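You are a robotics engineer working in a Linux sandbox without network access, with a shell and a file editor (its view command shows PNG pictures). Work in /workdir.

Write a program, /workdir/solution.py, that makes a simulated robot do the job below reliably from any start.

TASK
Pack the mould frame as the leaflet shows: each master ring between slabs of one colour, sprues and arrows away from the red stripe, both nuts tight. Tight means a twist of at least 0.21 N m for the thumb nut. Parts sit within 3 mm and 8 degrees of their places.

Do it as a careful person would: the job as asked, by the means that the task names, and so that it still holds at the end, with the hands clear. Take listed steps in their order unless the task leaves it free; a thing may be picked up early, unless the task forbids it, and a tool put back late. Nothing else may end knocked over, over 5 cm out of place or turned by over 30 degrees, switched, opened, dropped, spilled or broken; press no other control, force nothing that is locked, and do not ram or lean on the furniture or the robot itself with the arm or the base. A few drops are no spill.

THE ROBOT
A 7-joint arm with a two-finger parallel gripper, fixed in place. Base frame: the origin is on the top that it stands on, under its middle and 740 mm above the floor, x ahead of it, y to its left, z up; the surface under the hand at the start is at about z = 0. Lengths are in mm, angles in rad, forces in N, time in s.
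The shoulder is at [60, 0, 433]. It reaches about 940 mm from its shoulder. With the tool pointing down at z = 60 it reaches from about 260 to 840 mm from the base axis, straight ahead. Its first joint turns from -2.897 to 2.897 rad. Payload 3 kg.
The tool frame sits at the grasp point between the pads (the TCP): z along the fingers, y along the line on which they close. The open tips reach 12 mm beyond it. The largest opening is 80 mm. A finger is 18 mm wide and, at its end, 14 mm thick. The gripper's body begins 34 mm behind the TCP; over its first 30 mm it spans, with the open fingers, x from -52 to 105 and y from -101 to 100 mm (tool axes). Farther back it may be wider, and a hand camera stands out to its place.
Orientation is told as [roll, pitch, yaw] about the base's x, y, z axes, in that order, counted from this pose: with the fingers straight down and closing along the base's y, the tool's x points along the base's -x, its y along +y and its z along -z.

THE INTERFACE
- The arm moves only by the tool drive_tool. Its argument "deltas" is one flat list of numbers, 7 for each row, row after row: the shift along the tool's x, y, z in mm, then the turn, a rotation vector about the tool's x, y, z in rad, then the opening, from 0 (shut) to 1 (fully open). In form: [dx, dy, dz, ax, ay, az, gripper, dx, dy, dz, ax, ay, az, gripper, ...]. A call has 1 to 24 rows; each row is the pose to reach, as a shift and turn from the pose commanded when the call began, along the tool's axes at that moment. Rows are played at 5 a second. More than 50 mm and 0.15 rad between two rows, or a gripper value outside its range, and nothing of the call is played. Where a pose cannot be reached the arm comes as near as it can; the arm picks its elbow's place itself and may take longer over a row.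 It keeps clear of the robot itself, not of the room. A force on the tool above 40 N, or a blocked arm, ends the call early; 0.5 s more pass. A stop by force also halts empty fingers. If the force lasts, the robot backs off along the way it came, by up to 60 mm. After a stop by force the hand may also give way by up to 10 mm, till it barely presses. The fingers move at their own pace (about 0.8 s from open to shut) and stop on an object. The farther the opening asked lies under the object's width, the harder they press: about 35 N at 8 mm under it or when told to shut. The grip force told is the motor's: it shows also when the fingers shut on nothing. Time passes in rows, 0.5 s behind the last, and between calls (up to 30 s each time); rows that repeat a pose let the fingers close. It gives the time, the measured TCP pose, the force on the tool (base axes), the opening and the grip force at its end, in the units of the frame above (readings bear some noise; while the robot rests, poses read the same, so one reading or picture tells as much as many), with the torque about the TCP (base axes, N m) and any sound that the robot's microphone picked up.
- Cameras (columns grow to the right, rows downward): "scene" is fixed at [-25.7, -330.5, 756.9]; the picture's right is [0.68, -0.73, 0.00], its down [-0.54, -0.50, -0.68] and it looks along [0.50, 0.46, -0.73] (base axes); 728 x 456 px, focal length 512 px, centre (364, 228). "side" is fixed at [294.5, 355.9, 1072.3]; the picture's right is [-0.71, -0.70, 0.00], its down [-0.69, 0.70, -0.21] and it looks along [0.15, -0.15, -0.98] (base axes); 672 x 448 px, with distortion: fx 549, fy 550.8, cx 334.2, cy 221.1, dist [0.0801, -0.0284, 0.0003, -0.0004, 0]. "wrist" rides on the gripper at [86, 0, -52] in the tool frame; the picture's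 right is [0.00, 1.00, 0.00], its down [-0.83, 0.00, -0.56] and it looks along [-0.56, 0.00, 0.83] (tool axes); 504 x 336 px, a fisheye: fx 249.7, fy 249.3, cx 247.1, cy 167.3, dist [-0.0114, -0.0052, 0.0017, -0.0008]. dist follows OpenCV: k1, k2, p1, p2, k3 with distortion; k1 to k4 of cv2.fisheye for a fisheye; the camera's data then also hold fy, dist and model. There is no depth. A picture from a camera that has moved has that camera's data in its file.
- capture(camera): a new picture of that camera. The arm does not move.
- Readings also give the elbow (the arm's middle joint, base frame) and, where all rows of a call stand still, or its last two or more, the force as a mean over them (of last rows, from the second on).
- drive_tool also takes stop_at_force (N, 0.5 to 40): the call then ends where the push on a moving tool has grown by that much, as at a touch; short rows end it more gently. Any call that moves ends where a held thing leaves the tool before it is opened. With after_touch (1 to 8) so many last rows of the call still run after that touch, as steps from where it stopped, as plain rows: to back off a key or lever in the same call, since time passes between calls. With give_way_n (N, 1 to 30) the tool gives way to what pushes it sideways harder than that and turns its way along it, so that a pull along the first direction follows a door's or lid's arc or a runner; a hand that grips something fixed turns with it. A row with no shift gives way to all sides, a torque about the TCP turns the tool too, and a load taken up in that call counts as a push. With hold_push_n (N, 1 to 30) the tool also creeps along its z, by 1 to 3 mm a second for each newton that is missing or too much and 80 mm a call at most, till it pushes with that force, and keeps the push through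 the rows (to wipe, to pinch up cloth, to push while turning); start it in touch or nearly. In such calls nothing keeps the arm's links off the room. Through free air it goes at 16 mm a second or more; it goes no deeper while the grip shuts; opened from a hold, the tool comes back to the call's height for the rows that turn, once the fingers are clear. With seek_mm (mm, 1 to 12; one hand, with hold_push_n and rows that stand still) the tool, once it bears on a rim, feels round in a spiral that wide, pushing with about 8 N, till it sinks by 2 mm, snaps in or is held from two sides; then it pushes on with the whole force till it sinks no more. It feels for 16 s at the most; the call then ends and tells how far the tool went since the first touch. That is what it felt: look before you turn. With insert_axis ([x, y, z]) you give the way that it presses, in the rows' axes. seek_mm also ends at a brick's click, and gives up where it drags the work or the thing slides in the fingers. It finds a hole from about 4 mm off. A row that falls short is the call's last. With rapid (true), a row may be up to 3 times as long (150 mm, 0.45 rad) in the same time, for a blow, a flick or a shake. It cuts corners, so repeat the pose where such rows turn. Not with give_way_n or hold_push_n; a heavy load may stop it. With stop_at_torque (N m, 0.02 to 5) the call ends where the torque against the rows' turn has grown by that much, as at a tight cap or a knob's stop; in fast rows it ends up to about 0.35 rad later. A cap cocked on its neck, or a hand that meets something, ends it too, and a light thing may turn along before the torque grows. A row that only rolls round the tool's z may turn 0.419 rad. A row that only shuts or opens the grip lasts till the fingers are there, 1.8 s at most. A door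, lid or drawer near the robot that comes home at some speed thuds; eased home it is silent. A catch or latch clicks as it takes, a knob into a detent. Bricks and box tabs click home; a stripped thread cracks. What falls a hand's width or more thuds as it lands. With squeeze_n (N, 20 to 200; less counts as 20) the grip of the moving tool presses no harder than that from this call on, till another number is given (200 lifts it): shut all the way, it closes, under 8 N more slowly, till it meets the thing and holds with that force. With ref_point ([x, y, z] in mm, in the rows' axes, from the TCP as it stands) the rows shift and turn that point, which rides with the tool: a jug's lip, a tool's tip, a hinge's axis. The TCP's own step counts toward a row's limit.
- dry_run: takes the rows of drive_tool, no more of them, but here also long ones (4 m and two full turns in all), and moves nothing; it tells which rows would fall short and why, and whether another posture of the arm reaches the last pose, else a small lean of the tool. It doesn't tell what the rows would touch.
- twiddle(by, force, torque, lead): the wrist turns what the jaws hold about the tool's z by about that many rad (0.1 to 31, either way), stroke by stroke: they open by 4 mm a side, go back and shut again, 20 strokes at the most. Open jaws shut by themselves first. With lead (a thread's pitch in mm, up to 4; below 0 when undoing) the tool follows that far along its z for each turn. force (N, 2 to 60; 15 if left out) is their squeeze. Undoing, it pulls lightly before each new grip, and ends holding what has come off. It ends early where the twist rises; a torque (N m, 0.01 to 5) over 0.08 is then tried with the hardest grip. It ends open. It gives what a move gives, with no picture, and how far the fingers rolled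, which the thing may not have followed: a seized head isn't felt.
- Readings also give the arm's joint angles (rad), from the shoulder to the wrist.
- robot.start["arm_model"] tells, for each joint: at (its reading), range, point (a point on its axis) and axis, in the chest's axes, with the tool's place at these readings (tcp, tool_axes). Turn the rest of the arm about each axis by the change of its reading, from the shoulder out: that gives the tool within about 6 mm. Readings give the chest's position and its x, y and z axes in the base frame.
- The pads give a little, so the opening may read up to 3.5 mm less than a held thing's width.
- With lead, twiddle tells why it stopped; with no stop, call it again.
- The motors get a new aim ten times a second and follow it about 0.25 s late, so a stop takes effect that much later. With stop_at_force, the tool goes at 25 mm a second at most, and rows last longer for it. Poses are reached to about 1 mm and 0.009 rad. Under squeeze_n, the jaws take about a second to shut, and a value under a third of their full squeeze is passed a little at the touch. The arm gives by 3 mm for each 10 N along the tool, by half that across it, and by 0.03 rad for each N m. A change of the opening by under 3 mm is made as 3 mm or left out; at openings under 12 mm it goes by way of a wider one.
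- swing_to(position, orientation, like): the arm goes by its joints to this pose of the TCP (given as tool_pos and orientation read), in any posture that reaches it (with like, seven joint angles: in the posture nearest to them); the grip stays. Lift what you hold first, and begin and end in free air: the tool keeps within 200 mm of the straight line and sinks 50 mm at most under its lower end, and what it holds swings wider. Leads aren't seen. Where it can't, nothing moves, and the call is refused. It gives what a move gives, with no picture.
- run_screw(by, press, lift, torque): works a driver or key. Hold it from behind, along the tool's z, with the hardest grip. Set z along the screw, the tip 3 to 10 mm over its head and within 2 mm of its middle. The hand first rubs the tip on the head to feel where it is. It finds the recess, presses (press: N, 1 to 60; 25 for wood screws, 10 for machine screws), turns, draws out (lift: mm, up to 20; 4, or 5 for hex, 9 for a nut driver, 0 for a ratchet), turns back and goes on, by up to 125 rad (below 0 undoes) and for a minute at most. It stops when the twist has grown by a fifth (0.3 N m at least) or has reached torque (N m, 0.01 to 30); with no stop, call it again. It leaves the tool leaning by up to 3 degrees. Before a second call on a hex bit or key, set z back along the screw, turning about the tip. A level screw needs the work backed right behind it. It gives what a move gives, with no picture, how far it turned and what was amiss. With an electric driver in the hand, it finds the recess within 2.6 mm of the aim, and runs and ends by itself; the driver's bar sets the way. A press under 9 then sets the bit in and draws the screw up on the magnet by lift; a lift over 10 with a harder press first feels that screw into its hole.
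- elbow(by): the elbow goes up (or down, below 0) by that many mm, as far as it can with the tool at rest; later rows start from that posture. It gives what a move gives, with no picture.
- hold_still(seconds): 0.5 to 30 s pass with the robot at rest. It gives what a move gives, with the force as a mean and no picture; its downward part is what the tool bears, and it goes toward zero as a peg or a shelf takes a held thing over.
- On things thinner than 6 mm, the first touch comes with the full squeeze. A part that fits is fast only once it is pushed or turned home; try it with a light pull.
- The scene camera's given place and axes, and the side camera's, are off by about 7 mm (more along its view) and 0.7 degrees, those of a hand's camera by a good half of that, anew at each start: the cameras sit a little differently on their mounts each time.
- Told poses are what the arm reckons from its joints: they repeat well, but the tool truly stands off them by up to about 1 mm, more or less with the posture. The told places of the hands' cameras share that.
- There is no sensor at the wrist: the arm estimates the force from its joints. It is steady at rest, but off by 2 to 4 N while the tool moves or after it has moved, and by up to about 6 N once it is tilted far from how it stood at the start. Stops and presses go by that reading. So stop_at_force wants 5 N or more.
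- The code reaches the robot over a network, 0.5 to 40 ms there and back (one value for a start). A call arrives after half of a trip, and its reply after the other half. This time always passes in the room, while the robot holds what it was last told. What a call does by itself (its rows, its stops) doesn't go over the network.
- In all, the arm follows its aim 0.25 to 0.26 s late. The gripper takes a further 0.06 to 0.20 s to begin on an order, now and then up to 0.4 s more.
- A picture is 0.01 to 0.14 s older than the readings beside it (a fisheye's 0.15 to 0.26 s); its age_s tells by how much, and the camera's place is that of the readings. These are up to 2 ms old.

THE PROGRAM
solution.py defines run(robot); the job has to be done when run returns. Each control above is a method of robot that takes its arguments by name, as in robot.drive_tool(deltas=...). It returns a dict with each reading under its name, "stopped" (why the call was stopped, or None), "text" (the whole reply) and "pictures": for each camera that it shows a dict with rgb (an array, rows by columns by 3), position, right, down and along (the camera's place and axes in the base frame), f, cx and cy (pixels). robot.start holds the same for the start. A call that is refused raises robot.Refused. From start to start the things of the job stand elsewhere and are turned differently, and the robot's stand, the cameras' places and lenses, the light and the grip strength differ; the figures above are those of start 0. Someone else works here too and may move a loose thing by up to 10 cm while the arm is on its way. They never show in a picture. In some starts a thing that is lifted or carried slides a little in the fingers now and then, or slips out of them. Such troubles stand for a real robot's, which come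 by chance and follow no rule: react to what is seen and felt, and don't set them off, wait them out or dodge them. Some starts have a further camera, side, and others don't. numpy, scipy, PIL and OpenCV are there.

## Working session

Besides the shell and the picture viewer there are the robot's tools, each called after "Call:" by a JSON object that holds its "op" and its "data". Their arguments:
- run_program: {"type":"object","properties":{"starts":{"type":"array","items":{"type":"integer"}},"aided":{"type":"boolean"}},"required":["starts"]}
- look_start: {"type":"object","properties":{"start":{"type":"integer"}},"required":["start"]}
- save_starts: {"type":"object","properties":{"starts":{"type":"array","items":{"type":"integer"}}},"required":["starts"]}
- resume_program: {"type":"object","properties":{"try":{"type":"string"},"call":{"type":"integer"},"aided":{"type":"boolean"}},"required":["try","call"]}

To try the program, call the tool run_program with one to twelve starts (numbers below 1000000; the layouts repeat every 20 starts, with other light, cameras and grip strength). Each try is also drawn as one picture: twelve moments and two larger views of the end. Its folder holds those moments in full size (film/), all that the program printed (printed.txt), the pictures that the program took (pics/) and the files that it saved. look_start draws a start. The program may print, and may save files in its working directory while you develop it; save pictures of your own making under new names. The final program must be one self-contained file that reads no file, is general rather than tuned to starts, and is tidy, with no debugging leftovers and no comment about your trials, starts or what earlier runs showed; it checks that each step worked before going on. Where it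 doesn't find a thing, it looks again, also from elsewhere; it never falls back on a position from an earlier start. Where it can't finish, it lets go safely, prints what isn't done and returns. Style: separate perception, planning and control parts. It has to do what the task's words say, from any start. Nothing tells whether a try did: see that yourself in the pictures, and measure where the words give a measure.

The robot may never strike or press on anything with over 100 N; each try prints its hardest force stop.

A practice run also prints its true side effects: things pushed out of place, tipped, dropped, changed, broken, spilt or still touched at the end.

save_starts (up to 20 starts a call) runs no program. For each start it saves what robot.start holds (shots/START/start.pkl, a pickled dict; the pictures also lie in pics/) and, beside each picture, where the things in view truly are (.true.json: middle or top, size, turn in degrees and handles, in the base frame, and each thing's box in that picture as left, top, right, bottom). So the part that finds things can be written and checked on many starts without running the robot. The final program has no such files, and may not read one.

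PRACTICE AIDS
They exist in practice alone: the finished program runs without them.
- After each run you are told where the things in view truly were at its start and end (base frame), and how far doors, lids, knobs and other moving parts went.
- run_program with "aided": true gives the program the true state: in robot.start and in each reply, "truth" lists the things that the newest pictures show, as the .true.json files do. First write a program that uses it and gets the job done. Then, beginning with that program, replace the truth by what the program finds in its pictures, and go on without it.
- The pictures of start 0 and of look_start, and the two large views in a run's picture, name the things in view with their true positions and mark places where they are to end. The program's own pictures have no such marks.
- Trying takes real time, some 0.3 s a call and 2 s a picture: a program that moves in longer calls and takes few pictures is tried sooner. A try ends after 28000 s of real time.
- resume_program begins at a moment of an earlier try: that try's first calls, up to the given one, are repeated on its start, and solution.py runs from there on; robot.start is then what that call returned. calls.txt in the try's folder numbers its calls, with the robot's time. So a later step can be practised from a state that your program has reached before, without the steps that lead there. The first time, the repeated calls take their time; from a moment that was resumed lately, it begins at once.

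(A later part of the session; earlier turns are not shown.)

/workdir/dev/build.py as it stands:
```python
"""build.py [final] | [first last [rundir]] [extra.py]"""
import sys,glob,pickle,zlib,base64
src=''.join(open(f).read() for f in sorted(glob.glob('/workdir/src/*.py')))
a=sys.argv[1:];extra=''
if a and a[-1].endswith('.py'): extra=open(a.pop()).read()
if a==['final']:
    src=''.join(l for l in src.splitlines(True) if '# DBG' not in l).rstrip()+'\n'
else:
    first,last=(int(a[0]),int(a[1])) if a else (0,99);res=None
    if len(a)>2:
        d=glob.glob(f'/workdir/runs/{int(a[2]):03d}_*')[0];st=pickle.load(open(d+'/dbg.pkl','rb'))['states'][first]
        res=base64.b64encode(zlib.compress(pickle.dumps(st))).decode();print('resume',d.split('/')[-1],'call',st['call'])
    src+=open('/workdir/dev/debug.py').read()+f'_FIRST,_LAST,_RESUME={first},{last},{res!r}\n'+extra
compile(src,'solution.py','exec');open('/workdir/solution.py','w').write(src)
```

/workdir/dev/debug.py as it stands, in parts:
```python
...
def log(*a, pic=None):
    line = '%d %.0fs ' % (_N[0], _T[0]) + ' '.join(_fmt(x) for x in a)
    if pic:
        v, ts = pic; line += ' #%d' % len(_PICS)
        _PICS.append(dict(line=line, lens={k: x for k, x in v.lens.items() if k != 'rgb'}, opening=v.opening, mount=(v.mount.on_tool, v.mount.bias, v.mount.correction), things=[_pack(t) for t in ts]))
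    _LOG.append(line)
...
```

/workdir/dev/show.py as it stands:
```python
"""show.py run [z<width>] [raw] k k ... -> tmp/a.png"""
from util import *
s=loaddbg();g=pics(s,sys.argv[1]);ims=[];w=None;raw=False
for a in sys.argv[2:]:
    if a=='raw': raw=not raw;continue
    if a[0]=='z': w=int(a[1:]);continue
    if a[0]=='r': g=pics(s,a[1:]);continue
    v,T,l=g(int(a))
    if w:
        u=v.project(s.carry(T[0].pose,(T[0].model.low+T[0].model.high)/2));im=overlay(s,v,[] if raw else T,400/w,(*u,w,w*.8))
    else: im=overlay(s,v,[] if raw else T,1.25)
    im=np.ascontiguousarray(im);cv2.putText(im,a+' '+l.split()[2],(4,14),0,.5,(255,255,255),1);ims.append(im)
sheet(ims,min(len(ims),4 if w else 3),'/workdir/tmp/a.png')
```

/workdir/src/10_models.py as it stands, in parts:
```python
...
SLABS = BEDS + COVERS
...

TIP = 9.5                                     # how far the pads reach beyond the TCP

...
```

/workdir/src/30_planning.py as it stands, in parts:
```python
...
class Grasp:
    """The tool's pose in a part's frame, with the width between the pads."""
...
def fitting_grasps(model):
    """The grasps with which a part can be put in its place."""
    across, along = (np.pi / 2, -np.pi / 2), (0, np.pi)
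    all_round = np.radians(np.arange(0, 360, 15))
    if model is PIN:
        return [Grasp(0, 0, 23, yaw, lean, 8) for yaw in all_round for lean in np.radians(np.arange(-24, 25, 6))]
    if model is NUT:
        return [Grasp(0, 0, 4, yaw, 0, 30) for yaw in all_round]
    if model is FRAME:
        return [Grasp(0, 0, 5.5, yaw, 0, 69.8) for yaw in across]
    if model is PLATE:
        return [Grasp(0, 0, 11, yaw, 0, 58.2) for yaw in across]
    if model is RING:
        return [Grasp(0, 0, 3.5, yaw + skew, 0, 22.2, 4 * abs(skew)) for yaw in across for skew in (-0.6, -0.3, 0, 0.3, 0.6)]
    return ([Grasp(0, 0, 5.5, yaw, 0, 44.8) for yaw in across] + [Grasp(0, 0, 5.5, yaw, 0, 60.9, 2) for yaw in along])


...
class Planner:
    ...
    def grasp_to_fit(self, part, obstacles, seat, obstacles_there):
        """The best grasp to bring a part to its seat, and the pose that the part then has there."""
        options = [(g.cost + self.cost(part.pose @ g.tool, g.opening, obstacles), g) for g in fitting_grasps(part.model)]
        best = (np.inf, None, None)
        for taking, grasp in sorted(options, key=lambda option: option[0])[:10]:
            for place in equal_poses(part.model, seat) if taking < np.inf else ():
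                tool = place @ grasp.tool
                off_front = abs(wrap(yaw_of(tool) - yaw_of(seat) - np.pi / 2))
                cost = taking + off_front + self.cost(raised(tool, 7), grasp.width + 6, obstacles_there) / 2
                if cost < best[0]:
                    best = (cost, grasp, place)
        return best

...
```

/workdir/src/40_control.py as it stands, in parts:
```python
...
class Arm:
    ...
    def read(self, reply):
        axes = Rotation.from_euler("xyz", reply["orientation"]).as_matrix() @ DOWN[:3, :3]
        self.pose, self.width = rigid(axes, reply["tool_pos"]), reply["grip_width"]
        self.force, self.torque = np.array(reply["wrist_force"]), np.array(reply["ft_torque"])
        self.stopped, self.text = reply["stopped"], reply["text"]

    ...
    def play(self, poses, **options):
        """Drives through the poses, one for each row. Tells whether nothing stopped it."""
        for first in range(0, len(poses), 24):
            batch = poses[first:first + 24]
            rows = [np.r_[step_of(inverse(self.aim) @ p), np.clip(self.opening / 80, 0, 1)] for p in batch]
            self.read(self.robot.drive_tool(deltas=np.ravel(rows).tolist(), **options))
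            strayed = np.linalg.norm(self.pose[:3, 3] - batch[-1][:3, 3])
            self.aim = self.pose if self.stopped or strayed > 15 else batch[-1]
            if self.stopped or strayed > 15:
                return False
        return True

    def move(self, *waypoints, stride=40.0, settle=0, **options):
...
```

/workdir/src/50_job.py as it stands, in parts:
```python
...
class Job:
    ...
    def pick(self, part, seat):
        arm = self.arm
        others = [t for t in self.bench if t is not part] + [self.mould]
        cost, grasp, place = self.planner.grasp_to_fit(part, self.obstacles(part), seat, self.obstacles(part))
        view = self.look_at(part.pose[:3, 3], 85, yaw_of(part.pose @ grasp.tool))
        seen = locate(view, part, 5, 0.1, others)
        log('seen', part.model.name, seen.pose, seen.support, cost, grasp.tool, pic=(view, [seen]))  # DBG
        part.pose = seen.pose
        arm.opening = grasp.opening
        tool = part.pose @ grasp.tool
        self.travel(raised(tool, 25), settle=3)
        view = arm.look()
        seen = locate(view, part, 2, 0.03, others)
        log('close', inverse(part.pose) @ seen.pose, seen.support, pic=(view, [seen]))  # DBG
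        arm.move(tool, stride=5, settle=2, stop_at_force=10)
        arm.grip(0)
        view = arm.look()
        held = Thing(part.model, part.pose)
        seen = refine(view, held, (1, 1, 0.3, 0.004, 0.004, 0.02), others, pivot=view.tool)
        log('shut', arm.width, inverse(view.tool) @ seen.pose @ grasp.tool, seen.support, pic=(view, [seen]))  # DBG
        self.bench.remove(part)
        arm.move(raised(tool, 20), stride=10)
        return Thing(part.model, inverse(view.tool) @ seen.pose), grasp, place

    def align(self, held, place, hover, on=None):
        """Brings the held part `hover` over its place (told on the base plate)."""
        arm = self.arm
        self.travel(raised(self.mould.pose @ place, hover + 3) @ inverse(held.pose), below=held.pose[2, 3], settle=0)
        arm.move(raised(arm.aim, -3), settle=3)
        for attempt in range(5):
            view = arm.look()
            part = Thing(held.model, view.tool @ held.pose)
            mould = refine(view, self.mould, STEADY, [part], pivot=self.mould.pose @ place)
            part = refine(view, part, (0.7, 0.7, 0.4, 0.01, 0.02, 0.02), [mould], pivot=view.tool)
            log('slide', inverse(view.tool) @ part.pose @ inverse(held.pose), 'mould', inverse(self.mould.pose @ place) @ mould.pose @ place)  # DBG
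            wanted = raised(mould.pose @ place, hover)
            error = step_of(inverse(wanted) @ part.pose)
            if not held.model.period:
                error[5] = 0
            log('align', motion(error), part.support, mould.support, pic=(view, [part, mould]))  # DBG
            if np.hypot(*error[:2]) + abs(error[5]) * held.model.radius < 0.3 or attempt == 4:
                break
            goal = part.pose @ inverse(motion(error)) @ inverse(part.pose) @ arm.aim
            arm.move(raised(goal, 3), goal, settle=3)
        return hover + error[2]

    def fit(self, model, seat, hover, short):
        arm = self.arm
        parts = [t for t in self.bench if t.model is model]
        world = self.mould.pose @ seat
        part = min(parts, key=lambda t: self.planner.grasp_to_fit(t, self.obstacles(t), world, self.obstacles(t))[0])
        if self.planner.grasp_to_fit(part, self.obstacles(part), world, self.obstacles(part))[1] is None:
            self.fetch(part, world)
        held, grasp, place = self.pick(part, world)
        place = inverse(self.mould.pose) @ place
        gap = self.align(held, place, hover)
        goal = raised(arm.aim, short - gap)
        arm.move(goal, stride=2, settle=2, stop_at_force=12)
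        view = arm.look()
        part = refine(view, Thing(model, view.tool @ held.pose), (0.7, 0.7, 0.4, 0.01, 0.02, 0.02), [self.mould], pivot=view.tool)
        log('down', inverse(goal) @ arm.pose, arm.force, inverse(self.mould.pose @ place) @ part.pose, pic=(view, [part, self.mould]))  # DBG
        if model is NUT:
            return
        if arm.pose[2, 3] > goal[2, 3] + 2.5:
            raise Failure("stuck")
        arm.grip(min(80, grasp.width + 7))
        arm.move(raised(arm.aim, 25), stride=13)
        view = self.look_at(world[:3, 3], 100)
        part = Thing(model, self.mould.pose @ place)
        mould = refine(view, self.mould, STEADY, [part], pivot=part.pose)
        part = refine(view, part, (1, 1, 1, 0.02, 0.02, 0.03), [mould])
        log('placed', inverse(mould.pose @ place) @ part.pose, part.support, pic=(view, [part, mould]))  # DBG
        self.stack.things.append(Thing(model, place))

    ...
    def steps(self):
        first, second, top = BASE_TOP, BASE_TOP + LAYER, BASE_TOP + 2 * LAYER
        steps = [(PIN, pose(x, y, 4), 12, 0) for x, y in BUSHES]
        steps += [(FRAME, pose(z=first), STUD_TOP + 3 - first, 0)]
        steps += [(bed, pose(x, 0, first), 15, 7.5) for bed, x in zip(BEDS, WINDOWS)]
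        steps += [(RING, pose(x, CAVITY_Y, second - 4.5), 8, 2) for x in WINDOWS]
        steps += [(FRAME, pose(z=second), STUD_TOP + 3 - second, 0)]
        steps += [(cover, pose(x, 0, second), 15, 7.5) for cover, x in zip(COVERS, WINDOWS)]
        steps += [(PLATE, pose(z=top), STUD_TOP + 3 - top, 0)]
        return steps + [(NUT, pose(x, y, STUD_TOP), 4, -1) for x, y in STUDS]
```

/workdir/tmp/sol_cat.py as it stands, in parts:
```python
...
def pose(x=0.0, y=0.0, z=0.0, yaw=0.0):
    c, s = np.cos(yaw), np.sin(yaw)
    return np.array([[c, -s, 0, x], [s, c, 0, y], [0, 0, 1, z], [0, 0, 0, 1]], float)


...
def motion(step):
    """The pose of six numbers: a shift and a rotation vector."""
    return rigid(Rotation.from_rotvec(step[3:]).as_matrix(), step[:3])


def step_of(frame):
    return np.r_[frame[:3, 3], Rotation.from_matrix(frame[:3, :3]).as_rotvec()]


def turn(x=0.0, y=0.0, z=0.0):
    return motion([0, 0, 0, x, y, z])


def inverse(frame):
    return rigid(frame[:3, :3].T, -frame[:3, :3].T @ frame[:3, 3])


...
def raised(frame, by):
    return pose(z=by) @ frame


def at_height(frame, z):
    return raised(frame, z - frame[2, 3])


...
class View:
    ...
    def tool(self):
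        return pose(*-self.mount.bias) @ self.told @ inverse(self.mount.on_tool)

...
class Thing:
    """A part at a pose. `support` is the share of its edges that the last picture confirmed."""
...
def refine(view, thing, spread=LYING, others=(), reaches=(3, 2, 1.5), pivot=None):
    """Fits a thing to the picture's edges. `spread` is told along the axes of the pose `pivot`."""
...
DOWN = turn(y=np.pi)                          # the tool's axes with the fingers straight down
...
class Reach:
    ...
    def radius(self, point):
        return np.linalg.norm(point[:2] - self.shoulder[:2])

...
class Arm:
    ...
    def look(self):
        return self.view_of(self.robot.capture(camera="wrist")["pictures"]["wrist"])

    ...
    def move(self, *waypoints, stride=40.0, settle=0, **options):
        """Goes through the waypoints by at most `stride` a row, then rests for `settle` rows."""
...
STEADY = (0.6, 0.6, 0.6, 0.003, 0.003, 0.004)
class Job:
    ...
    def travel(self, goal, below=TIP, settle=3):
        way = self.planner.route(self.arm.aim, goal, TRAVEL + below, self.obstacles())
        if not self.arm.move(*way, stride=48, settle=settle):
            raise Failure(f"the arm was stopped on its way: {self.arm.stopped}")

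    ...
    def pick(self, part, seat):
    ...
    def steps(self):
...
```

```bash
cd /workdir && cat > tmp/x2.py <<'EOF'
def _extra(job):
    arm=job.arm
    model,seat,hover,short=job.steps()[2]
    world=job.mould.pose@seat
    part=max([t for t in job.bench if t.model is model],key=lambda t:job.reach.radius(t.pose[:,3]))
    held,grasp,place=job.pick(part,world)
    place=inverse(job.mould.pose)@place
    home=job.mould.pose@place@inverse(held.pose)
    job.travel(raised(home,hover),below=held.pose[2,3])
    M=job.mould.pose[:3,:3].T
    def rec(tag,pic=False):
        e=inverse(job.mould.pose@place)@arm.pose@held.pose
        if pic:
            view=arm.look()
            p=Thing(model,view.tool@held.pose)
            m=refine(view,job.mould,STEADY,[p])
            p=refine(view,p,(1,1,1,.04,.04,.02),[m],pivot=view.tool,reaches=(5,3,2,1.5))
            log(tag,'seen',inverse(m.pose@place)@p.pose,p.support,m.support,pic=(view,[p,m]))
        log(tag,e,M@arm.force,M@arm.torque,arm.width)
    log('place',place)
    for off in ((0,0,0),(0,-.6,0),(0,0,.006)):
        h=job.mould.pose@place@pose(off[0],off[1],0,off[2])@inverse(held.pose)
        arm.move(raised(h,hover+3),raised(h,hover),settle=3);rec('top %s'%(off,),True)
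        for z in (38,32,29,27,25,23,21,18,14,10,5,0):
            ok=arm.move(raised(h,z),stride=3,settle=2,stop_at_force=25);rec(z,z in(32,0) or not ok)
            if not ok: break
        arm.move(raised(h,hover),stride=5,settle=2)
EOF
python3 dev/build.py 2 1 6 tmp/x2.py
```

```text
resume 006_start0 call 60
```

Call:
{"op": "resume_program", "data": {"try": "006_start0", "call": 60, "aided": true}}

```text
start 0: the program ran to its end; ended at 219 s after 59 calls; force stops 1, the hardest at 40 N; side effects: mf frame1 is still touched; picture: runs/008_start0/film.png
truly, at the start (base frame, mm): guide pin middle [744.0, 278.0, 23.0], turned 43.0 degrees; guide pin middle [700.0, 237.0, 23.0], turned 43.0 degrees; window frame middle [235.0, 15.0, 6.0], turned -135.0 degrees; window frame middle [333.0, -85.0, 6.0], turned -129.0 degrees; pink rubber bed middle [508.0, 389.0, 6.0], turned -99.0 degrees; pink rubber cover middle [682.0, 325.0, 6.0], turned -137.0 degrees; master ring middle [441.0, 310.0, 5.0], turned 104.0 degrees; orange rubber bed middle [631.0, 390.0, 6.0], turned -138.0 degrees; orange rubber cover middle [749.0, 405.0, 6.0], turned -162.0 degrees; master ring middle [414.0, 234.0, 5.0], turned 135.0 degrees; blue rubber bed middle [539.0, 505.0, 6.0], turned -168.0 degrees; blue rubber cover middle [623.0, 258.0, 6.0], turned -133.0 degrees; master ring middle [364.0, 172.0, 5.0], turned 105.0 degrees; press plate middle [592.0, 69.0, 14.0], turned -133.0 degrees; thumb nut middle [482.0, -88.0, 8.0], turned 61.0 degrees; thumb nut middle [409.0, -151.0, 8.0], turned 82.0 degrees
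truly, at the end (base frame, mm): guide pin middle [450.0, 65.0, 24.0], turned -120.0 degrees; guide pin middle [546.0, 241.0, 24.0], turned -120.0 degrees; window frame middle [235.0, 15.0, 6.0], turned -135.0 degrees; window frame middle [498.0, 153.0, 68.0], turned 45.0 degrees; pink rubber bed middle [508.0, 389.0, 6.0], turned -99.0 degrees; pink rubber cover middle [682.0, 325.0, 6.0], turned -137.0 degrees; master ring middle [441.0, 310.0, 5.0], turned 104.0 degrees; orange rubber bed middle [631.0, 390.0, 6.0], turned -138.0 degrees; orange rubber cover middle [749.0, 405.0, 6.0], turned -162.0 degrees; master ring middle [414.0, 234.0, 5.0], turned 135.0 degrees; blue rubber bed middle [539.0, 505.0, 6.0], turned -168.0 degrees; blue rubber cover middle [623.0, 258.0, 6.0], turned -133.0 degrees; master ring middle [364.0, 172.0, 5.0], turned 105.0 degrees; press plate middle [592.0, 69.0, 14.0], turned -133.0 degrees; thumb nut middle [482.0, -88.0, 8.0], turned 61.0 degrees; thumb nut middle [409.0, -151.0, 8.0], turned 82.0 degrees
```

```bash
cd /workdir && cat runs/008*/log.txt
```

```text
63 151s seen window frame [332.6 -84.7 0.0|yaw 51.2 tilt 0.0] 0.88 1.42 [0.0 0.0 15.0|yaw 90.0 tilt 180.0] #0
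65 153s close [-0.16 -0.18 0.00|0 0 -0] 0.90 #1
68 156s shut 69.80 [-0.28 -0.20 0.42|-0 -1 1] 0.88 #2
71 165s place [0.00 0.00 14.00|0 0 0]
73 166s top (0, 0, 0) seen [-0.04 0.12 45.07|6 -1 1] 0.93 0.81 #3
73 166s top (0, 0, 0) [0.08 0.10 44.88|1 -3 -2] (-0.64 0.07 -0.30) (-0.01 0.09 0.11) 69.80
74 168s 38 [-0.14 -0.40 38.38|1 -2 -2] (-1.27 0.28 -0.10) (-0.13 -0.11 0.16) 69.80
76 169s 32 seen [-0.26 -0.35 32.11|3 -0 2] 0.92 0.76 #4
76 169s 32 [-0.29 -0.26 32.28|1 -2 -2] (-1.63 1.05 0.40) (-0.33 -0.18 0.16) 69.80
77 171s 29 [-0.13 -0.12 29.08|1 -3 -2] (-0.57 0.56 -1.00) (-0.01 -0.08 0.00) 69.80
78 172s 27 [-0.20 0.09 26.88|1 -3 -2] (-0.50 0.92 -0.70) (0.01 0.06 -0.03) 69.80
79 173s 25 [-0.20 -0.19 24.88|1 -3 -2] (-0.22 0.92 -0.60) (0.01 0.01 -0.01) 69.80
80 174s 23 [-0.13 0.02 22.98|1 -3 -2] (-0.43 0.99 0.00) (-0.01 -0.04 0.09) 69.80
81 175s 21 [-0.14 -0.12 20.98|1 -2 -2] (0.07 0.50 0.20) (-0.05 0.01 0.18) 69.80
82 176s 18 [-0.14 -0.26 18.38|1 -2 -2] (-0.14 0.71 -0.30) (-0.01 -0.03 0.07) 69.80
83 178s 14 [-0.43 -0.26 14.28|1 -2 -2] (0.14 0.14 -0.20) (0.03 0.06 0.26) 69.80
84 179s 10 [-0.14 -0.40 9.78|1 -2 0] (-0.00 0.42 0.00) (-0.04 0.06 0.25) 69.80
85 180s 5 [-0.07 -0.19 5.38|1 -2 -2] (-0.21 -0.50 -0.60) (-0.05 0.01 0.26) 69.80
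87 182s 0 seen [-0.22 -0.24 -0.10|0 2 1] 0.89 0.68 #5
87 182s 0 [-0.10 -0.36 -0.02|-1 0 -2] (-0.92 0.92 0.30) (-0.04 0.02 0.24) 69.80
90 186s top (0, -0.6, 0) seen [-0.32 -0.17 45.27|5 0 0] 0.94 0.81 #6
90 186s top (0, -0.6, 0) [-0.34 -0.33 45.18|1 -3 -2] (-0.50 0.35 -2.70) (-0.16 0.09 0.06) 69.80
91 188s 38 [-0.34 -0.33 38.28|1 -3 -2] (0.28 0.28 -1.20) (-0.01 -0.01 0.17) 69.80
93 189s 32 seen [-0.54 -0.38 32.16|2 1 2] 0.92 0.78 #7
93 189s 32 [-0.57 -0.40 32.08|1 -2 -2] (-0.35 0.07 -0.40) (0.13 0.00 0.12) 69.80
94 190s 29 [-0.57 -0.40 28.88|1 -2 -2] (-0.63 -0.36 -0.80) (0.05 0.06 0.07) 69.80
95 192s 27 [-0.41 -0.54 27.18|1 -3 -2] (-0.71 -0.29 -0.10) (-0.01 -0.02 0.16) 69.80
96 193s 25 [-0.67 -0.47 26.38|1 0 -2] (-0.07 -0.21 1.80) (-0.02 0.19 -0.02) 69.80
97 194s 23 [-0.70 -0.47 26.28|1 2 0] (0.57 -1.84 8.00) (0.01 0.03 0.02) 69.80
98 195s 21 [-0.63 -0.40 26.28|1 2 0] (1.92 -3.32 13.30) (0.03 0.13 0.08) 69.80
99 196s 18 [-0.63 -0.40 26.28|1 2 0] (3.21 -5.29 21.80) (-0.01 -0.15 -0.03) 69.80
100 197s !! drive_tool {'stop_at_force': 25} mean force: [-7.67, 1.74, 30.24] / stops so far: 1, the hardest at 40 N / stopped in row 4: the force on the tool passed its limit at 40 N (the readings are from after the stop); the commanded pose is now the measured one
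101 197s 14 seen [-0.70 -0.33 26.74|2 1 1] 0.94 0.72 #8
101 197s 14 [0.00 -0.16 25.08|3 -7 2] (-1.34 -0.64 -2.30) (0.05 0.01 0.14) 69.80
104 201s top (0, 0, 0.006) seen [-0.20 -0.54 46.58|2 12 1] 0.92 0.82 #9
104 201s top (0, 0, 0.006) [0.03 -0.37 45.48|3 5 2] (-1.06 -0.50 -2.60) (0.08 0.06 0.05) 69.80
105 202s 38 [-0.18 -0.30 38.28|3 5 2] (-1.41 -0.15 -1.10) (0.10 -0.11 0.06) 69.80
107 204s 32 seen [-0.32 -0.42 33.14|3 12 1] 0.93 0.78 #10
107 204s 32 [-0.04 -0.45 32.18|2 5 3] (-0.49 -0.07 -0.80) (0.13 0.06 0.23) 69.80
108 205s 29 [-0.11 -0.38 28.68|2 5 3] (-0.21 0.49 -0.60) (-0.05 0.06 0.15) 69.80
109 206s 27 [-0.18 -0.30 27.18|3 5 2] (-0.43 0.56 -0.10) (-0.20 0.04 0.20) 69.80
110 207s 25 [0.08 -0.35 25.58|4 2 2] (-0.78 0.35 1.30) (-0.17 -0.26 0.24) 69.80
111 208s 23 [-0.18 0.09 24.78|5 -9 2] (-2.47 -0.22 4.80) (-0.15 -0.54 0.13) 69.80
112 210s 21 [-0.06 0.21 23.79|4 -17 -2] (-2.75 -1.36 7.50) (-0.02 -0.73 0.05) 69.80
113 211s 18 [-0.21 0.58 20.89|5 -21 -1] (-0.06 -1.63 8.00) (-0.03 -0.88 0.03) 69.80
114 212s 14 [0.29 0.24 16.89|6 -21 0] (0.43 -0.71 8.40) (-0.04 -0.83 0.15) 70.00
115 213s 10 [0.39 0.32 15.79|6 -14 0] (2.34 -2.04 15.20) (0.02 -0.67 0.09) 70.00
116 215s 5 [0.21 0.40 4.28|2 7 2] (2.54 0.58 -2.20) (-0.06 0.17 0.16) 70.00
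118 216s 0 seen [-1.91 1.22 0.25|-8 -6 -0] 0.33 0.67 #11
118 216s 0 [-0.25 0.65 0.48|5 14 3] (3.18 0.65 1.40) (-0.03 0.27 0.23) 70.00
119 219s real 49.51 cpu 2.00
```

```bash
cd /workdir && python3 - <<'EOF'
import re
p='src/40_control.py';s=open(p).read()
s=s.replace('''            strayed = np.linalg.norm(self.pose[:3, 3] - batch[-1][:3, 3])
            self.aim = self.pose if self.stopped or strayed > 15 else batch[-1]
            if self.stopped or strayed > 15:
                return False
        return True
''','''            if self.stopped or np.linalg.norm(self.pose[:3, 3] - batch[-1][:3, 3]) > 15:
                self.aim = self.nearest([self.aim, *batch]) if "row's line" in self.text else self.pose
                return False
            self.aim = batch[-1]
        return True

    def nearest(self, way):
        """The pose on a way that is nearest to the tool."""
        poses = [a @ motion(share * step_of(inverse(a) @ b)) for a, b in zip(way, way[1:]) for share in np.linspace(0, 1, 16)]
        return min(poses, key=lambda p: np.linalg.norm(p[:3, 3] - self.pose[:3, 3]))
''')
s=s.rstrip()+'''

    def come_down_to(self, goal, size):
        """Comes to rest at the goal from just above it, again if a load of this size is not true to it."""
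        for allowed in (0.3, 0.35, 0.4, 0.5, 0.6):
            self.move(raised(goal, 4), goal, settle=2)
            error = step_of(inverse(goal) @ self.pose)
            if np.hypot(*error[:2]) + 0.5 * size * abs(error[5]) < allowed:
                break
            if size * abs(error[5]) > 0.25:
                self.play([raised(goal, 4) @ turn(z=0.03 + allowed / 50)])

    def lag(self):
        """How far something holds the tool up over its commanded height."""
        return self.pose[2, 3] - self.aim[2, 3]

    def sink(self, goal):
        """Lowers the load to the goal, feeling round under a light push wherever it catches."""
        for _ in range(6):
            if self.move(goal, stride=2, settle=2, stop_at_force=5) and self.lag() < 0.9:
                return True
            log('caught', inverse(goal) @ self.pose, self.force, self.torque)  # DBG
            if self.pose[2, 3] < goal[2, 3] + 1.2:
                return True
            pressed = at_height(goal, max(goal[2, 3], self.pose[2, 3] - 2.5))
            for radius in (1.0, 1.6, 2.4):
                circle = [pose(radius * np.cos(a), radius * np.sin(a)) @ pressed for a in np.arange(10) * np.pi / 4]
                self.play([pressed] + circle + [pressed] * 3)
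                log('rubbed', radius, inverse(pressed) @ self.pose, self.force, self.torque)  # DBG
                if self.lag() < 0.9:
                    break
            else:
                return False
        return False


'''
open(p,'w').write(s)
p='src/50_job.py';s=open(p).read()
a=s.index('    def align(');b=s.index('    def fit(')
s=s[:a]+'''    def align(self, held, place, hover, on=None):
        """Brings the held part `hover` over its place (told on the base plate). Gives the tool's pose for the place."""
        arm = self.arm
        self.travel(raised(self.mould.pose @ place, hover) @ inverse(held.pose), below=held.pose[2, 3])
        for attempt in range(3):
            view = arm.look()
            part = Thing(held.model, view.tool @ held.pose)
            mould = refine(view, self.mould, STEADY, [part], pivot=self.mould.pose @ place)
            part = refine(view, part, (0.7, 0.7, 0.4, 0.01, 0.02, 0.02), [mould], pivot=view.tool)
            log('slide', inverse(view.tool) @ part.pose @ inverse(held.pose), 'mould', inverse(self.mould.pose @ place) @ mould.pose @ place)  # DBG
            held.pose = inverse(view.tool) @ part.pose
            goal = mould.pose @ place @ inverse(held.pose)
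            error = step_of(inverse(raised(goal, hover)) @ view.tool)
            log('align', motion(error), part.support, mould.support, pic=(view, [part, mould]))  # DBG
            arm.come_down_to(raised(goal, hover), held.model.radius * bool(held.model.period))
            if np.hypot(*error[:2]) < 1.5:
                break
        return goal

'''+s[b:]
s=s.replace('''        gap = self.align(held, place, hover)
        goal = raised(arm.aim, short - gap)
        arm.move(goal, stride=2, settle=2, stop_at_force=12)
''','''        goal = raised(self.align(held, place, hover), short)
        done = arm.sink(goal)
''').replace("if arm.pose[2, 3] > goal[2, 3] + 2.5:","if not done:").replace("pose(x, y, 4), 12, 0)","pose(x, y, 5), 12, 0)")
open(p,'w').write(s)
EOF
cat > tmp/x3.py <<'EOF'
def _extra(job):
    arm=job.arm
    for op in (0,70):
        arm.opening=op
        h=job.mould.pose@pose(0,-75,16,np.pi/2)@DOWN
        h=job.mould.pose@pose(-170,-20,16,0)@DOWN if 0 else pose(332,-85,16,-.78)@DOWN
        job.travel(h)
        for z in (13,12,11,10,9,8,7,6):
            arm.move(at_height(h,z),settle=2);log('touch',op,z,arm.pose[2,3],arm.force)
        arm.move(h)
EOF
python3 dev/build.py 2 8 6 tmp/x3.py
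```

```text
resume 006_start0 call 60
```

Call:
{"op": "resume_program", "data": {"try": "006_start0", "call": 60, "aided": true}}

```text
start 0: the program ran to its end; ended at 210 s after 39 calls; force stops 0; side effects: mf frame1 is still touched; mf lower0 is still touched; picture: runs/009_start0/film.png
truly, at the start (base frame, mm): guide pin middle [744.0, 278.0, 23.0], turned 43.0 degrees; guide pin middle [700.0, 237.0, 23.0], turned 43.0 degrees; window frame middle [235.0, 15.0, 6.0], turned -135.0 degrees; window frame middle [333.0, -85.0, 6.0], turned -129.0 degrees; pink rubber bed middle [508.0, 389.0, 6.0], turned -99.0 degrees; pink rubber cover middle [682.0, 325.0, 6.0], turned -137.0 degrees; master ring middle [441.0, 310.0, 5.0], turned 104.0 degrees; orange rubber bed middle [631.0, 390.0, 6.0], turned -138.0 degrees; orange rubber cover middle [749.0, 405.0, 6.0], turned -162.0 degrees; master ring middle [414.0, 234.0, 5.0], turned 135.0 degrees; blue rubber bed middle [539.0, 505.0, 6.0], turned -168.0 degrees; blue rubber cover middle [623.0, 258.0, 6.0], turned -133.0 degrees; master ring middle [364.0, 172.0, 5.0], turned 105.0 degrees; press plate middle [592.0, 69.0, 14.0], turned -133.0 degrees; thumb nut middle [482.0, -88.0, 8.0], turned 61.0 degrees; thumb nut middle [409.0, -151.0, 8.0], turned 82.0 degrees
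truly, at the end (base frame, mm): guide pin middle [450.0, 65.0, 24.0], turned -120.0 degrees; guide pin middle [546.0, 241.0, 24.0], turned -120.0 degrees; window frame middle [235.0, 15.0, 6.0], turned -135.0 degrees; window frame middle [498.0, 153.0, 20.0], turned 45.0 degrees; pink rubber bed middle [539.0, 194.0, 30.0], turned -135.0 degrees; pink rubber cover middle [682.0, 325.0, 6.0], turned -137.0 degrees; master ring middle [441.0, 310.0, 5.0], turned 104.0 degrees; orange rubber bed middle [631.0, 390.0, 6.0], turned -138.0 degrees; orange rubber cover middle [749.0, 405.0, 6.0], turned -162.0 degrees; master ring middle [414.0, 234.0, 5.0], turned 135.0 degrees; blue rubber bed middle [539.0, 505.0, 6.0], turned -168.0 degrees; blue rubber cover middle [623.0, 258.0, 6.0], turned -133.0 degrees; master ring middle [364.0, 172.0, 5.0], turned 105.0 degrees; press plate middle [592.0, 69.0, 14.0], turned -133.0 degrees; thumb nut middle [482.0, -88.0, 8.0], turned 61.0 degrees; thumb nut middle [409.0, -151.0, 8.0], turned 82.0 degrees
```

```bash
cd /workdir && cat runs/009*/log.txt
```

```text
60 0s == step 2 window frame
63 151s seen window frame [332.6 -84.8 0.0|yaw 51.1 tilt 0.0] 0.88 1.42 [0.0 0.0 15.0|yaw 90.0 tilt 180.0] #0
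65 153s close [-0.17 -0.10 0.00|0 0 -0] 0.91 #1
68 156s shut 69.80 [0.19 -0.25 0.05|-2 -0 1] 0.86 #2
72 165s slide [-0.06 -0.04 -0.07|-0 -5 -1] mould [0.15 -0.03 -0.05|-0 1 -0]
72 165s align [0.14 -0.18 0.09|-2 -4 -0] 0.95 0.81 #3
76 172s !! drive_tool {'stop_at_force': 5} stopped in row 13: the force on the tool changed by as much as was asked; the commanded pose now lies on the row's line, as far along as the tool got
76 172s caught [-0.13 -0.13 -24.56|5 3 2] (0.20 0.60 -1.70) (-0.06 -0.06 0.06)
77 176s rubbed 1.00 [-0.20 0.40 -0.70|-4 3 -0] (0.20 -0.90 -2.00) (0.01 -0.08 0.02)
79 179s down [-0.34 0.11 -0.76|-3 3 3] (0.60 0.20 -0.50) [-0.08 0.36 0.65|-6 4 -3] #4
83 183s placed [-0.30 0.28 -0.38|-1 5 -5] 0.94 #5
83 183s == step 3 pink bed
85 188s seen pink bed [508.0 388.9 0.0|yaw -98.9 tilt 0.0] 0.80 8.20 [0.0 0.0 15.0|yaw 180.0 tilt 180.0] #6
87 189s close [0.45 0.12 0.00|0 0 0] 0.70 #7
90 193s shut 58.30 [0.21 -0.50 0.46|3 -4 -12] 0.55 #8
93 196s slide [-0.59 -0.34 0.22|17 -25 21] mould [-0.05 0.20 0.36|-4 2 -2]
93 196s align [-0.12 0.03 -0.33|24 -21 17] 0.59 0.84 #9
95 200s caught [0.05 -0.44 -1.64|4 -4 -1] (0.00 2.00 3.30) (-0.36 -0.11 -0.02)
96 203s rubbed 1.00 [-0.02 -0.37 -1.64|6 -4 -1] (-0.70 1.10 4.30) (-0.28 -0.11 -0.03)
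97 206s rubbed 1.60 [-0.10 0.13 -1.64|6 -4 -1] (-0.70 0.50 4.70) (-0.16 -0.09 0.01)
98 210s rubbed 2.40 [-0.59 -0.79 -1.67|6 -6 -3] (1.70 0.00 2.90) (-0.16 -0.25 -0.03)
99 210s down [-0.59 -0.79 -1.67|6 -6 -3] (1.70 0.00 2.90) [-0.48 1.34 9.19|5 -6 -6] #10
99 210s Traceback (most recent call last):
  File "solution.py", line 1173, in run
    states[k] = _state(job); log('== step', k, step[0].name); job.fit(*step)
                                                              ~~~~~~~^^^^^^^
  File "solution.py", line 1067, in fit
    raise Failure("stuck")
<run_path>.Failure: stuck

99 210s real 71.00 cpu 1.53
```

```bash
cd /workdir && python3 dev/show.py 9 5 6 7 8 9 10
```

```text
(no output)
```

View /workdir/tmp/a.png

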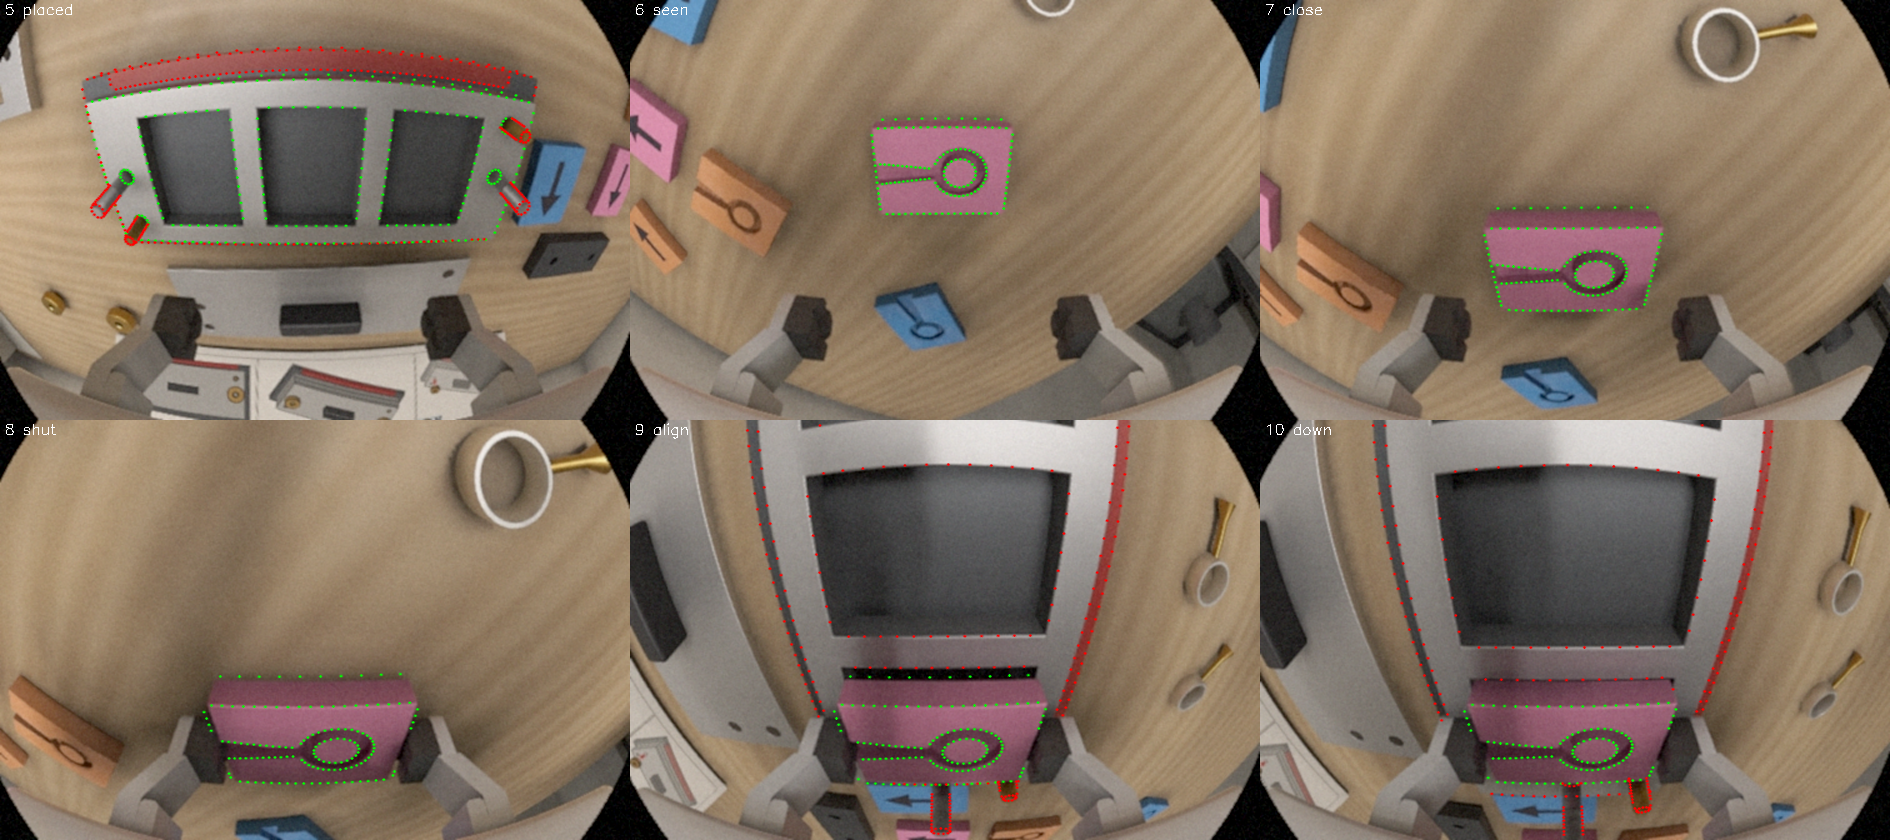

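```bash
cd /workdir && python3 dev/show.py 9 z210 7 8 9 10 raw 7 8 9 10
```

```text
(no output)
```

View /workdir/tmp/a.png

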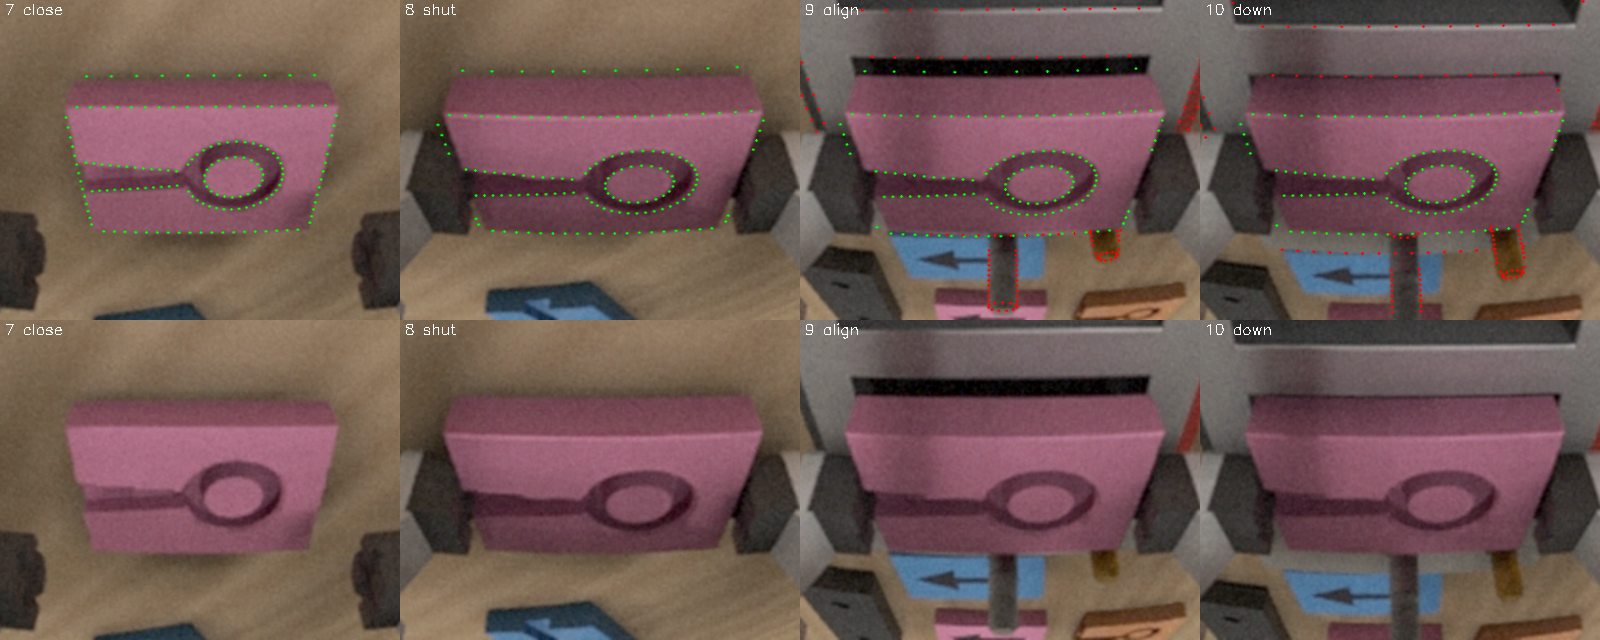

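```bash
cd /workdir && python3 - <<'EOF'
p='src/10_models.py';s=open(p).read()
s=s.replace("TIP = 9.5 ","TIP = 12.0")
open(p,'w').write(s)
p='src/30_planning.py';s=open(p).read()
s=s.replace("Grasp(0, 0, 23,","Grasp(0, 0, 21,").replace("[Grasp(0, 0, 5.5, yaw, 0, 44.8) for yaw in across] + [Grasp(0, 0, 5.5, yaw, 0, 60.9, 2)","[Grasp(0, 0, 4.5, yaw, 0, 44.8) for yaw in across] + [Grasp(0, 0, 4.5, yaw, 0, 60.9, 2)")
open(p,'w').write(s)
p='src/50_job.py';s=open(p).read()
s=s.replace("15, 7.5)","15, 8.2)").replace("8, 2) for x","8, 1.6) for x")
s=s.replace("part = refine(view, part, (0.7, 0.7, 0.4, 0.01, 0.02, 0.02), [mould], pivot=view.tool)\n            log('slide'","part = refine(view, part, (0.7, 0.7, 0.4, 0.01, 0.02, 0.02) if held.model not in SLABS else (0.01,0,0,0,0,0), [mould], pivot=view.tool)\n            log('slide'")
s=s.replace("seen = refine(view, held, (1, 1, 0.3, 0.004, 0.004, 0.02), others","seen = refine(view, held, (1, 1, 0.3, 0.004, 0.004, 0.02) if held.model not in SLABS else (1,0,0,0,0,0), others")
open(p,'w').write(s)
EOF
python3 dev/build.py 3 15 9
```

```text
resume 009_start0 call 83
```

Call:
{"op": "resume_program", "data": {"try": "009_start0", "call": 83, "aided": true}}

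```text
start 0: the program ran to its end; ended at 205 s after 13 calls; force stops 0; side effects: none; picture: runs/010_start0/film.png
truly, at the start (base frame, mm): guide pin middle [744.0, 278.0, 23.0], turned 43.0 degrees; guide pin middle [700.0, 237.0, 23.0], turned 43.0 degrees; window frame middle [235.0, 15.0, 6.0], turned -135.0 degrees; window frame middle [333.0, -85.0, 6.0], turned -129.0 degrees; pink rubber bed middle [508.0, 389.0, 6.0], turned -99.0 degrees; pink rubber cover middle [682.0, 325.0, 6.0], turned -137.0 degrees; master ring middle [441.0, 310.0, 5.0], turned 104.0 degrees; orange rubber bed middle [631.0, 390.0, 6.0], turned -138.0 degrees; orange rubber cover middle [749.0, 405.0, 6.0], turned -162.0 degrees; master ring middle [414.0, 234.0, 5.0], turned 135.0 degrees; blue rubber bed middle [539.0, 505.0, 6.0], turned -168.0 degrees; blue rubber cover middle [623.0, 258.0, 6.0], turned -133.0 degrees; master ring middle [364.0, 172.0, 5.0], turned 105.0 degrees; press plate middle [592.0, 69.0, 14.0], turned -133.0 degrees; thumb nut middle [482.0, -88.0, 8.0], turned 61.0 degrees; thumb nut middle [409.0, -151.0, 8.0], turned 82.0 degrees
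truly, at the end (base frame, mm): guide pin middle [450.0, 65.0, 24.0], turned -120.0 degrees; guide pin middle [546.0, 241.0, 24.0], turned -120.0 degrees; window frame middle [235.0, 15.0, 6.0], turned -135.0 degrees; window frame middle [498.0, 153.0, 20.0], turned 45.0 degrees; pink rubber bed middle [639.0, 524.0, 6.0], turned -99.0 degrees; pink rubber cover middle [682.0, 325.0, 6.0], turned -137.0 degrees; master ring middle [441.0, 310.0, 5.0], turned 104.0 degrees; orange rubber bed middle [631.0, 390.0, 6.0], turned -138.0 degrees; orange rubber cover middle [749.0, 405.0, 6.0], turned -162.0 degrees; master ring middle [414.0, 234.0, 5.0], turned 135.0 degrees; blue rubber bed middle [539.0, 505.0, 6.0], turned -168.0 degrees; blue rubber cover middle [623.0, 258.0, 6.0], turned -133.0 degrees; master ring middle [364.0, 172.0, 5.0], turned 105.0 degrees; press plate middle [592.0, 69.0, 14.0], turned -133.0 degrees; thumb nut middle [482.0, -88.0, 8.0], turned 61.0 degrees; thumb nut middle [409.0, -151.0, 8.0], turned 82.0 degrees
```

```bash
cd /workdir && cat runs/010*/log.txt; tail -n 2 runs/009*/calls.txt | cut -c 1-200
```

```text
83 0s == step 3 pink bed
85 185s fetch 0.57 [0.0 0.0 14.0|yaw 180.0 tilt 180.0] 162.12
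88 194s close [0.08 0.54 0.00|0 0 14] 0.73 [702.4 584.3 0.0|yaw -99.3 tilt 0.0] #0
91 197s shut 58.30 [0.27 -0.04 -0.10|-2 -3 1] #1
93 201s carried 58.30 #2
96 205s Traceback (most recent call last):
  File "solution.py", line 1173, in run
    states[k] = _state(job); log('== step', k, step[0].name); job.fit(*step)
                                                              ~~~~~~~^^^^^^^
  File "solution.py", line 1057, in fit
    held, grasp, place = self.pick(part, world)
                         ~~~~~~~~~^^^^^^^^^^^^^
  File "solution.py", line 1011, in pick
    view = self.look_at(part.pose[:3, 3], 85, yaw_of(part.pose @ grasp.tool))
                                                                 ^^^^^^^^^^
AttributeError: 'NoneType' object has no attribute 'tool'

96 205s real 17.43 cpu 2.60
98 209.7 s drive_tool
99 209.7 s capture
```

```bash
cd /workdir && sed -i 's/self.cost(raised(tool, 7), grasp.width + 6/self.cost(raised(tool, 10), grasp.width + 6/' src/30_planning.py && python3 dev/build.py 3 15 9
```

```text
resume 009_start0 call 83
```

Call:
{"op": "resume_program", "data": {"try": "009_start0", "call": 83, "aided": true}}

```text
start 0: the program ran to its end; ended at 265 s after 59 calls; force stops 0; side effects: mf frame1 is still touched; mf lower2 is still touched; picture: runs/011_start0/film.png
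truly, at the start (base frame, mm): guide pin middle [744.0, 278.0, 23.0], turned 43.0 degrees; guide pin middle [700.0, 237.0, 23.0], turned 43.0 degrees; window frame middle [235.0, 15.0, 6.0], turned -135.0 degrees; window frame middle [333.0, -85.0, 6.0], turned -129.0 degrees; pink rubber bed middle [508.0, 389.0, 6.0], turned -99.0 degrees; pink rubber cover middle [682.0, 325.0, 6.0], turned -137.0 degrees; master ring middle [441.0, 310.0, 5.0], turned 104.0 degrees; orange rubber bed middle [631.0, 390.0, 6.0], turned -138.0 degrees; orange rubber cover middle [749.0, 405.0, 6.0], turned -162.0 degrees; master ring middle [414.0, 234.0, 5.0], turned 135.0 degrees; blue rubber bed middle [539.0, 505.0, 6.0], turned -168.0 degrees; blue rubber cover middle [623.0, 258.0, 6.0], turned -133.0 degrees; master ring middle [364.0, 172.0, 5.0], turned 105.0 degrees; press plate middle [592.0, 69.0, 14.0], turned -133.0 degrees; thumb nut middle [482.0, -88.0, 8.0], turned 61.0 degrees; thumb nut middle [409.0, -151.0, 8.0], turned 82.0 degrees
truly, at the end (base frame, mm): guide pin middle [450.0, 65.0, 24.0], turned -120.0 degrees; guide pin middle [546.0, 241.0, 24.0], turned -120.0 degrees; window frame middle [235.0, 15.0, 6.0], turned -135.0 degrees; window frame middle [498.0, 153.0, 20.0], turned 45.0 degrees; pink rubber bed middle [540.0, 194.0, 20.0], turned -135.0 degrees; pink rubber cover middle [682.0, 325.0, 6.0], turned -137.0 degrees; master ring middle [441.0, 310.0, 5.0], turned 104.0 degrees; orange rubber bed middle [498.0, 153.0, 20.0], turned -135.0 degrees; orange rubber cover middle [749.0, 405.0, 6.0], turned -162.0 degrees; master ring middle [414.0, 234.0, 5.0], turned 135.0 degrees; blue rubber bed middle [458.0, 112.0, 30.0], turned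 -136.0 degrees; blue rubber cover middle [623.0, 258.0, 6.0], turned -133.0 degrees; master ring middle [364.0, 172.0, 5.0], turned 105.0 degrees; press plate middle [592.0, 69.0, 14.0], turned -133.0 degrees; thumb nut middle [482.0, -88.0, 8.0], turned 61.0 degrees; thumb nut middle [409.0, -151.0, 8.0], turned 82.0 degrees
```

```bash
cd /workdir && cat runs/011*/log.txt
```

```text
83 0s == step 3 pink bed
85 188s seen pink bed [507.9 388.7 0.0|yaw -98.9 tilt 0.0] 0.77 5.91 [0.0 0.0 16.5|yaw 180.0 tilt 180.0] #0
87 190s close [-0.03 -0.13 0.00|0 0 1] 0.71 #1
90 193s shut 58.30 [0.31 -0.57 0.75|-1 -2 -3] 0.58 #2
93 197s slide [-0.00 -0.00 0.00|-0 0 0] mould [-0.17 0.11 0.22|-4 2 -1]
93 197s align [0.13 0.19 -0.45|3 2 -0] 0.42 0.83 #3
97 202s !! drive_tool {'stop_at_force': 5} stopped in row 5: the force on the tool changed by as much as was asked; the commanded pose now lies on the row's line, as far along as the tool got
97 202s caught [-0.34 -0.29 -2.62|2 2 0] (0.80 1.90 2.00) (-0.12 0.05 0.01)
98 206s rubbed 1.00 [-0.27 -0.37 0.30|4 4 0] (0.70 1.30 0.50) (-0.19 0.04 0.12)
100 207s down [-0.34 -0.29 0.18|4 4 0] (0.60 1.50 0.40) [-0.79 0.94 7.87|6 9 -17] #4
104 211s placed [-0.74 -0.02 -1.85|12 -14 -3] 0.83 #5
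104 211s == step 4 orange bed
106 215s seen orange bed [630.4 390.5 0.0|yaw -138.2 tilt 0.0] 0.85 2.79 [0.0 0.0 16.5|yaw 90.0 tilt 180.0] #6
108 217s close [0.22 -0.35 0.00|0 0 0] 0.74 #7
111 220s shut 42.80 [0.19 -0.05 -1.20|-4 -1 3] 0.56 #8
114 225s slide [0.00 0.00 0.00|-0 -0 0] mould [-0.37 -0.06 0.17|-0 5 -1]
114 225s align [0.38 -0.23 0.19|8 -0 5] 0.52 0.71 #9
119 232s !! drive_tool {'stop_at_force': 5} mean force: [-1.61, -0.6, 4.5] / stopped in row 6: the force on the tool changed by as much as was asked; the commanded pose now lies on the row's line, as far along as the tool got
119 232s caught [0.40 0.34 -0.83|7 -2 5] (-0.20 -0.40 1.60) (0.08 -0.03 0.19)
120 232s down [0.40 0.34 -0.83|7 -2 5] (-0.20 -0.40 1.60) [-0.59 0.46 8.42|12 -5 -8] #10
124 236s placed [0.91 -0.80 1.20|24 -31 -3] 0.90 #11
124 236s == step 5 blue bed
126 239s seen blue bed [538.9 504.8 0.0|yaw -167.6 tilt 0.0] 0.84 6.12 [0.0 0.0 16.5|yaw 180.0 tilt 180.0] #12
128 241s close [0.41 0.27 0.00|0 0 0] 0.73 #13
131 244s shut 58.30 [1.72 0.40 -2.10|-1 -7 -8] 0.42 #14
134 249s slide [-0.00 -0.00 -0.00|0 0 -0] mould [-0.47 0.32 0.13|-1 -1 -2]
134 249s align [0.53 1.18 -0.31|4 8 0] 0.46 0.70 #15
138 255s caught [-0.31 1.06 -1.69|2 8 0] (-0.20 -1.60 5.10) (0.13 0.09 0.11)
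139 258s rubbed 1.00 [-0.18 0.07 -1.88|-0 10 5] (1.10 -2.40 5.40) (0.21 0.08 0.04)
140 261s rubbed 1.60 [-0.05 -0.36 -1.88|-0 10 5] (0.80 -2.40 5.70) (0.10 -0.11 -0.03)
141 265s rubbed 2.40 [-0.26 -0.00 -1.88|-0 10 5] (2.40 -3.40 2.40) (0.26 0.03 -0.01)
142 265s down [-0.26 -0.00 -1.88|-0 10 5] (2.40 -3.40 2.40) [-2.14 1.17 9.50|2 9 -7] #16
142 265s Traceback (most recent call last):
  File "solution.py", line 1173, in run
    states[k] = _state(job); log('== step', k, step[0].name); job.fit(*step)
                                                              ~~~~~~~^^^^^^^
  File "solution.py", line 1067, in fit
    raise Failure("stuck")
<run_path>.Failure: stuck

142 265s real 104.99 cpu 1.93
```

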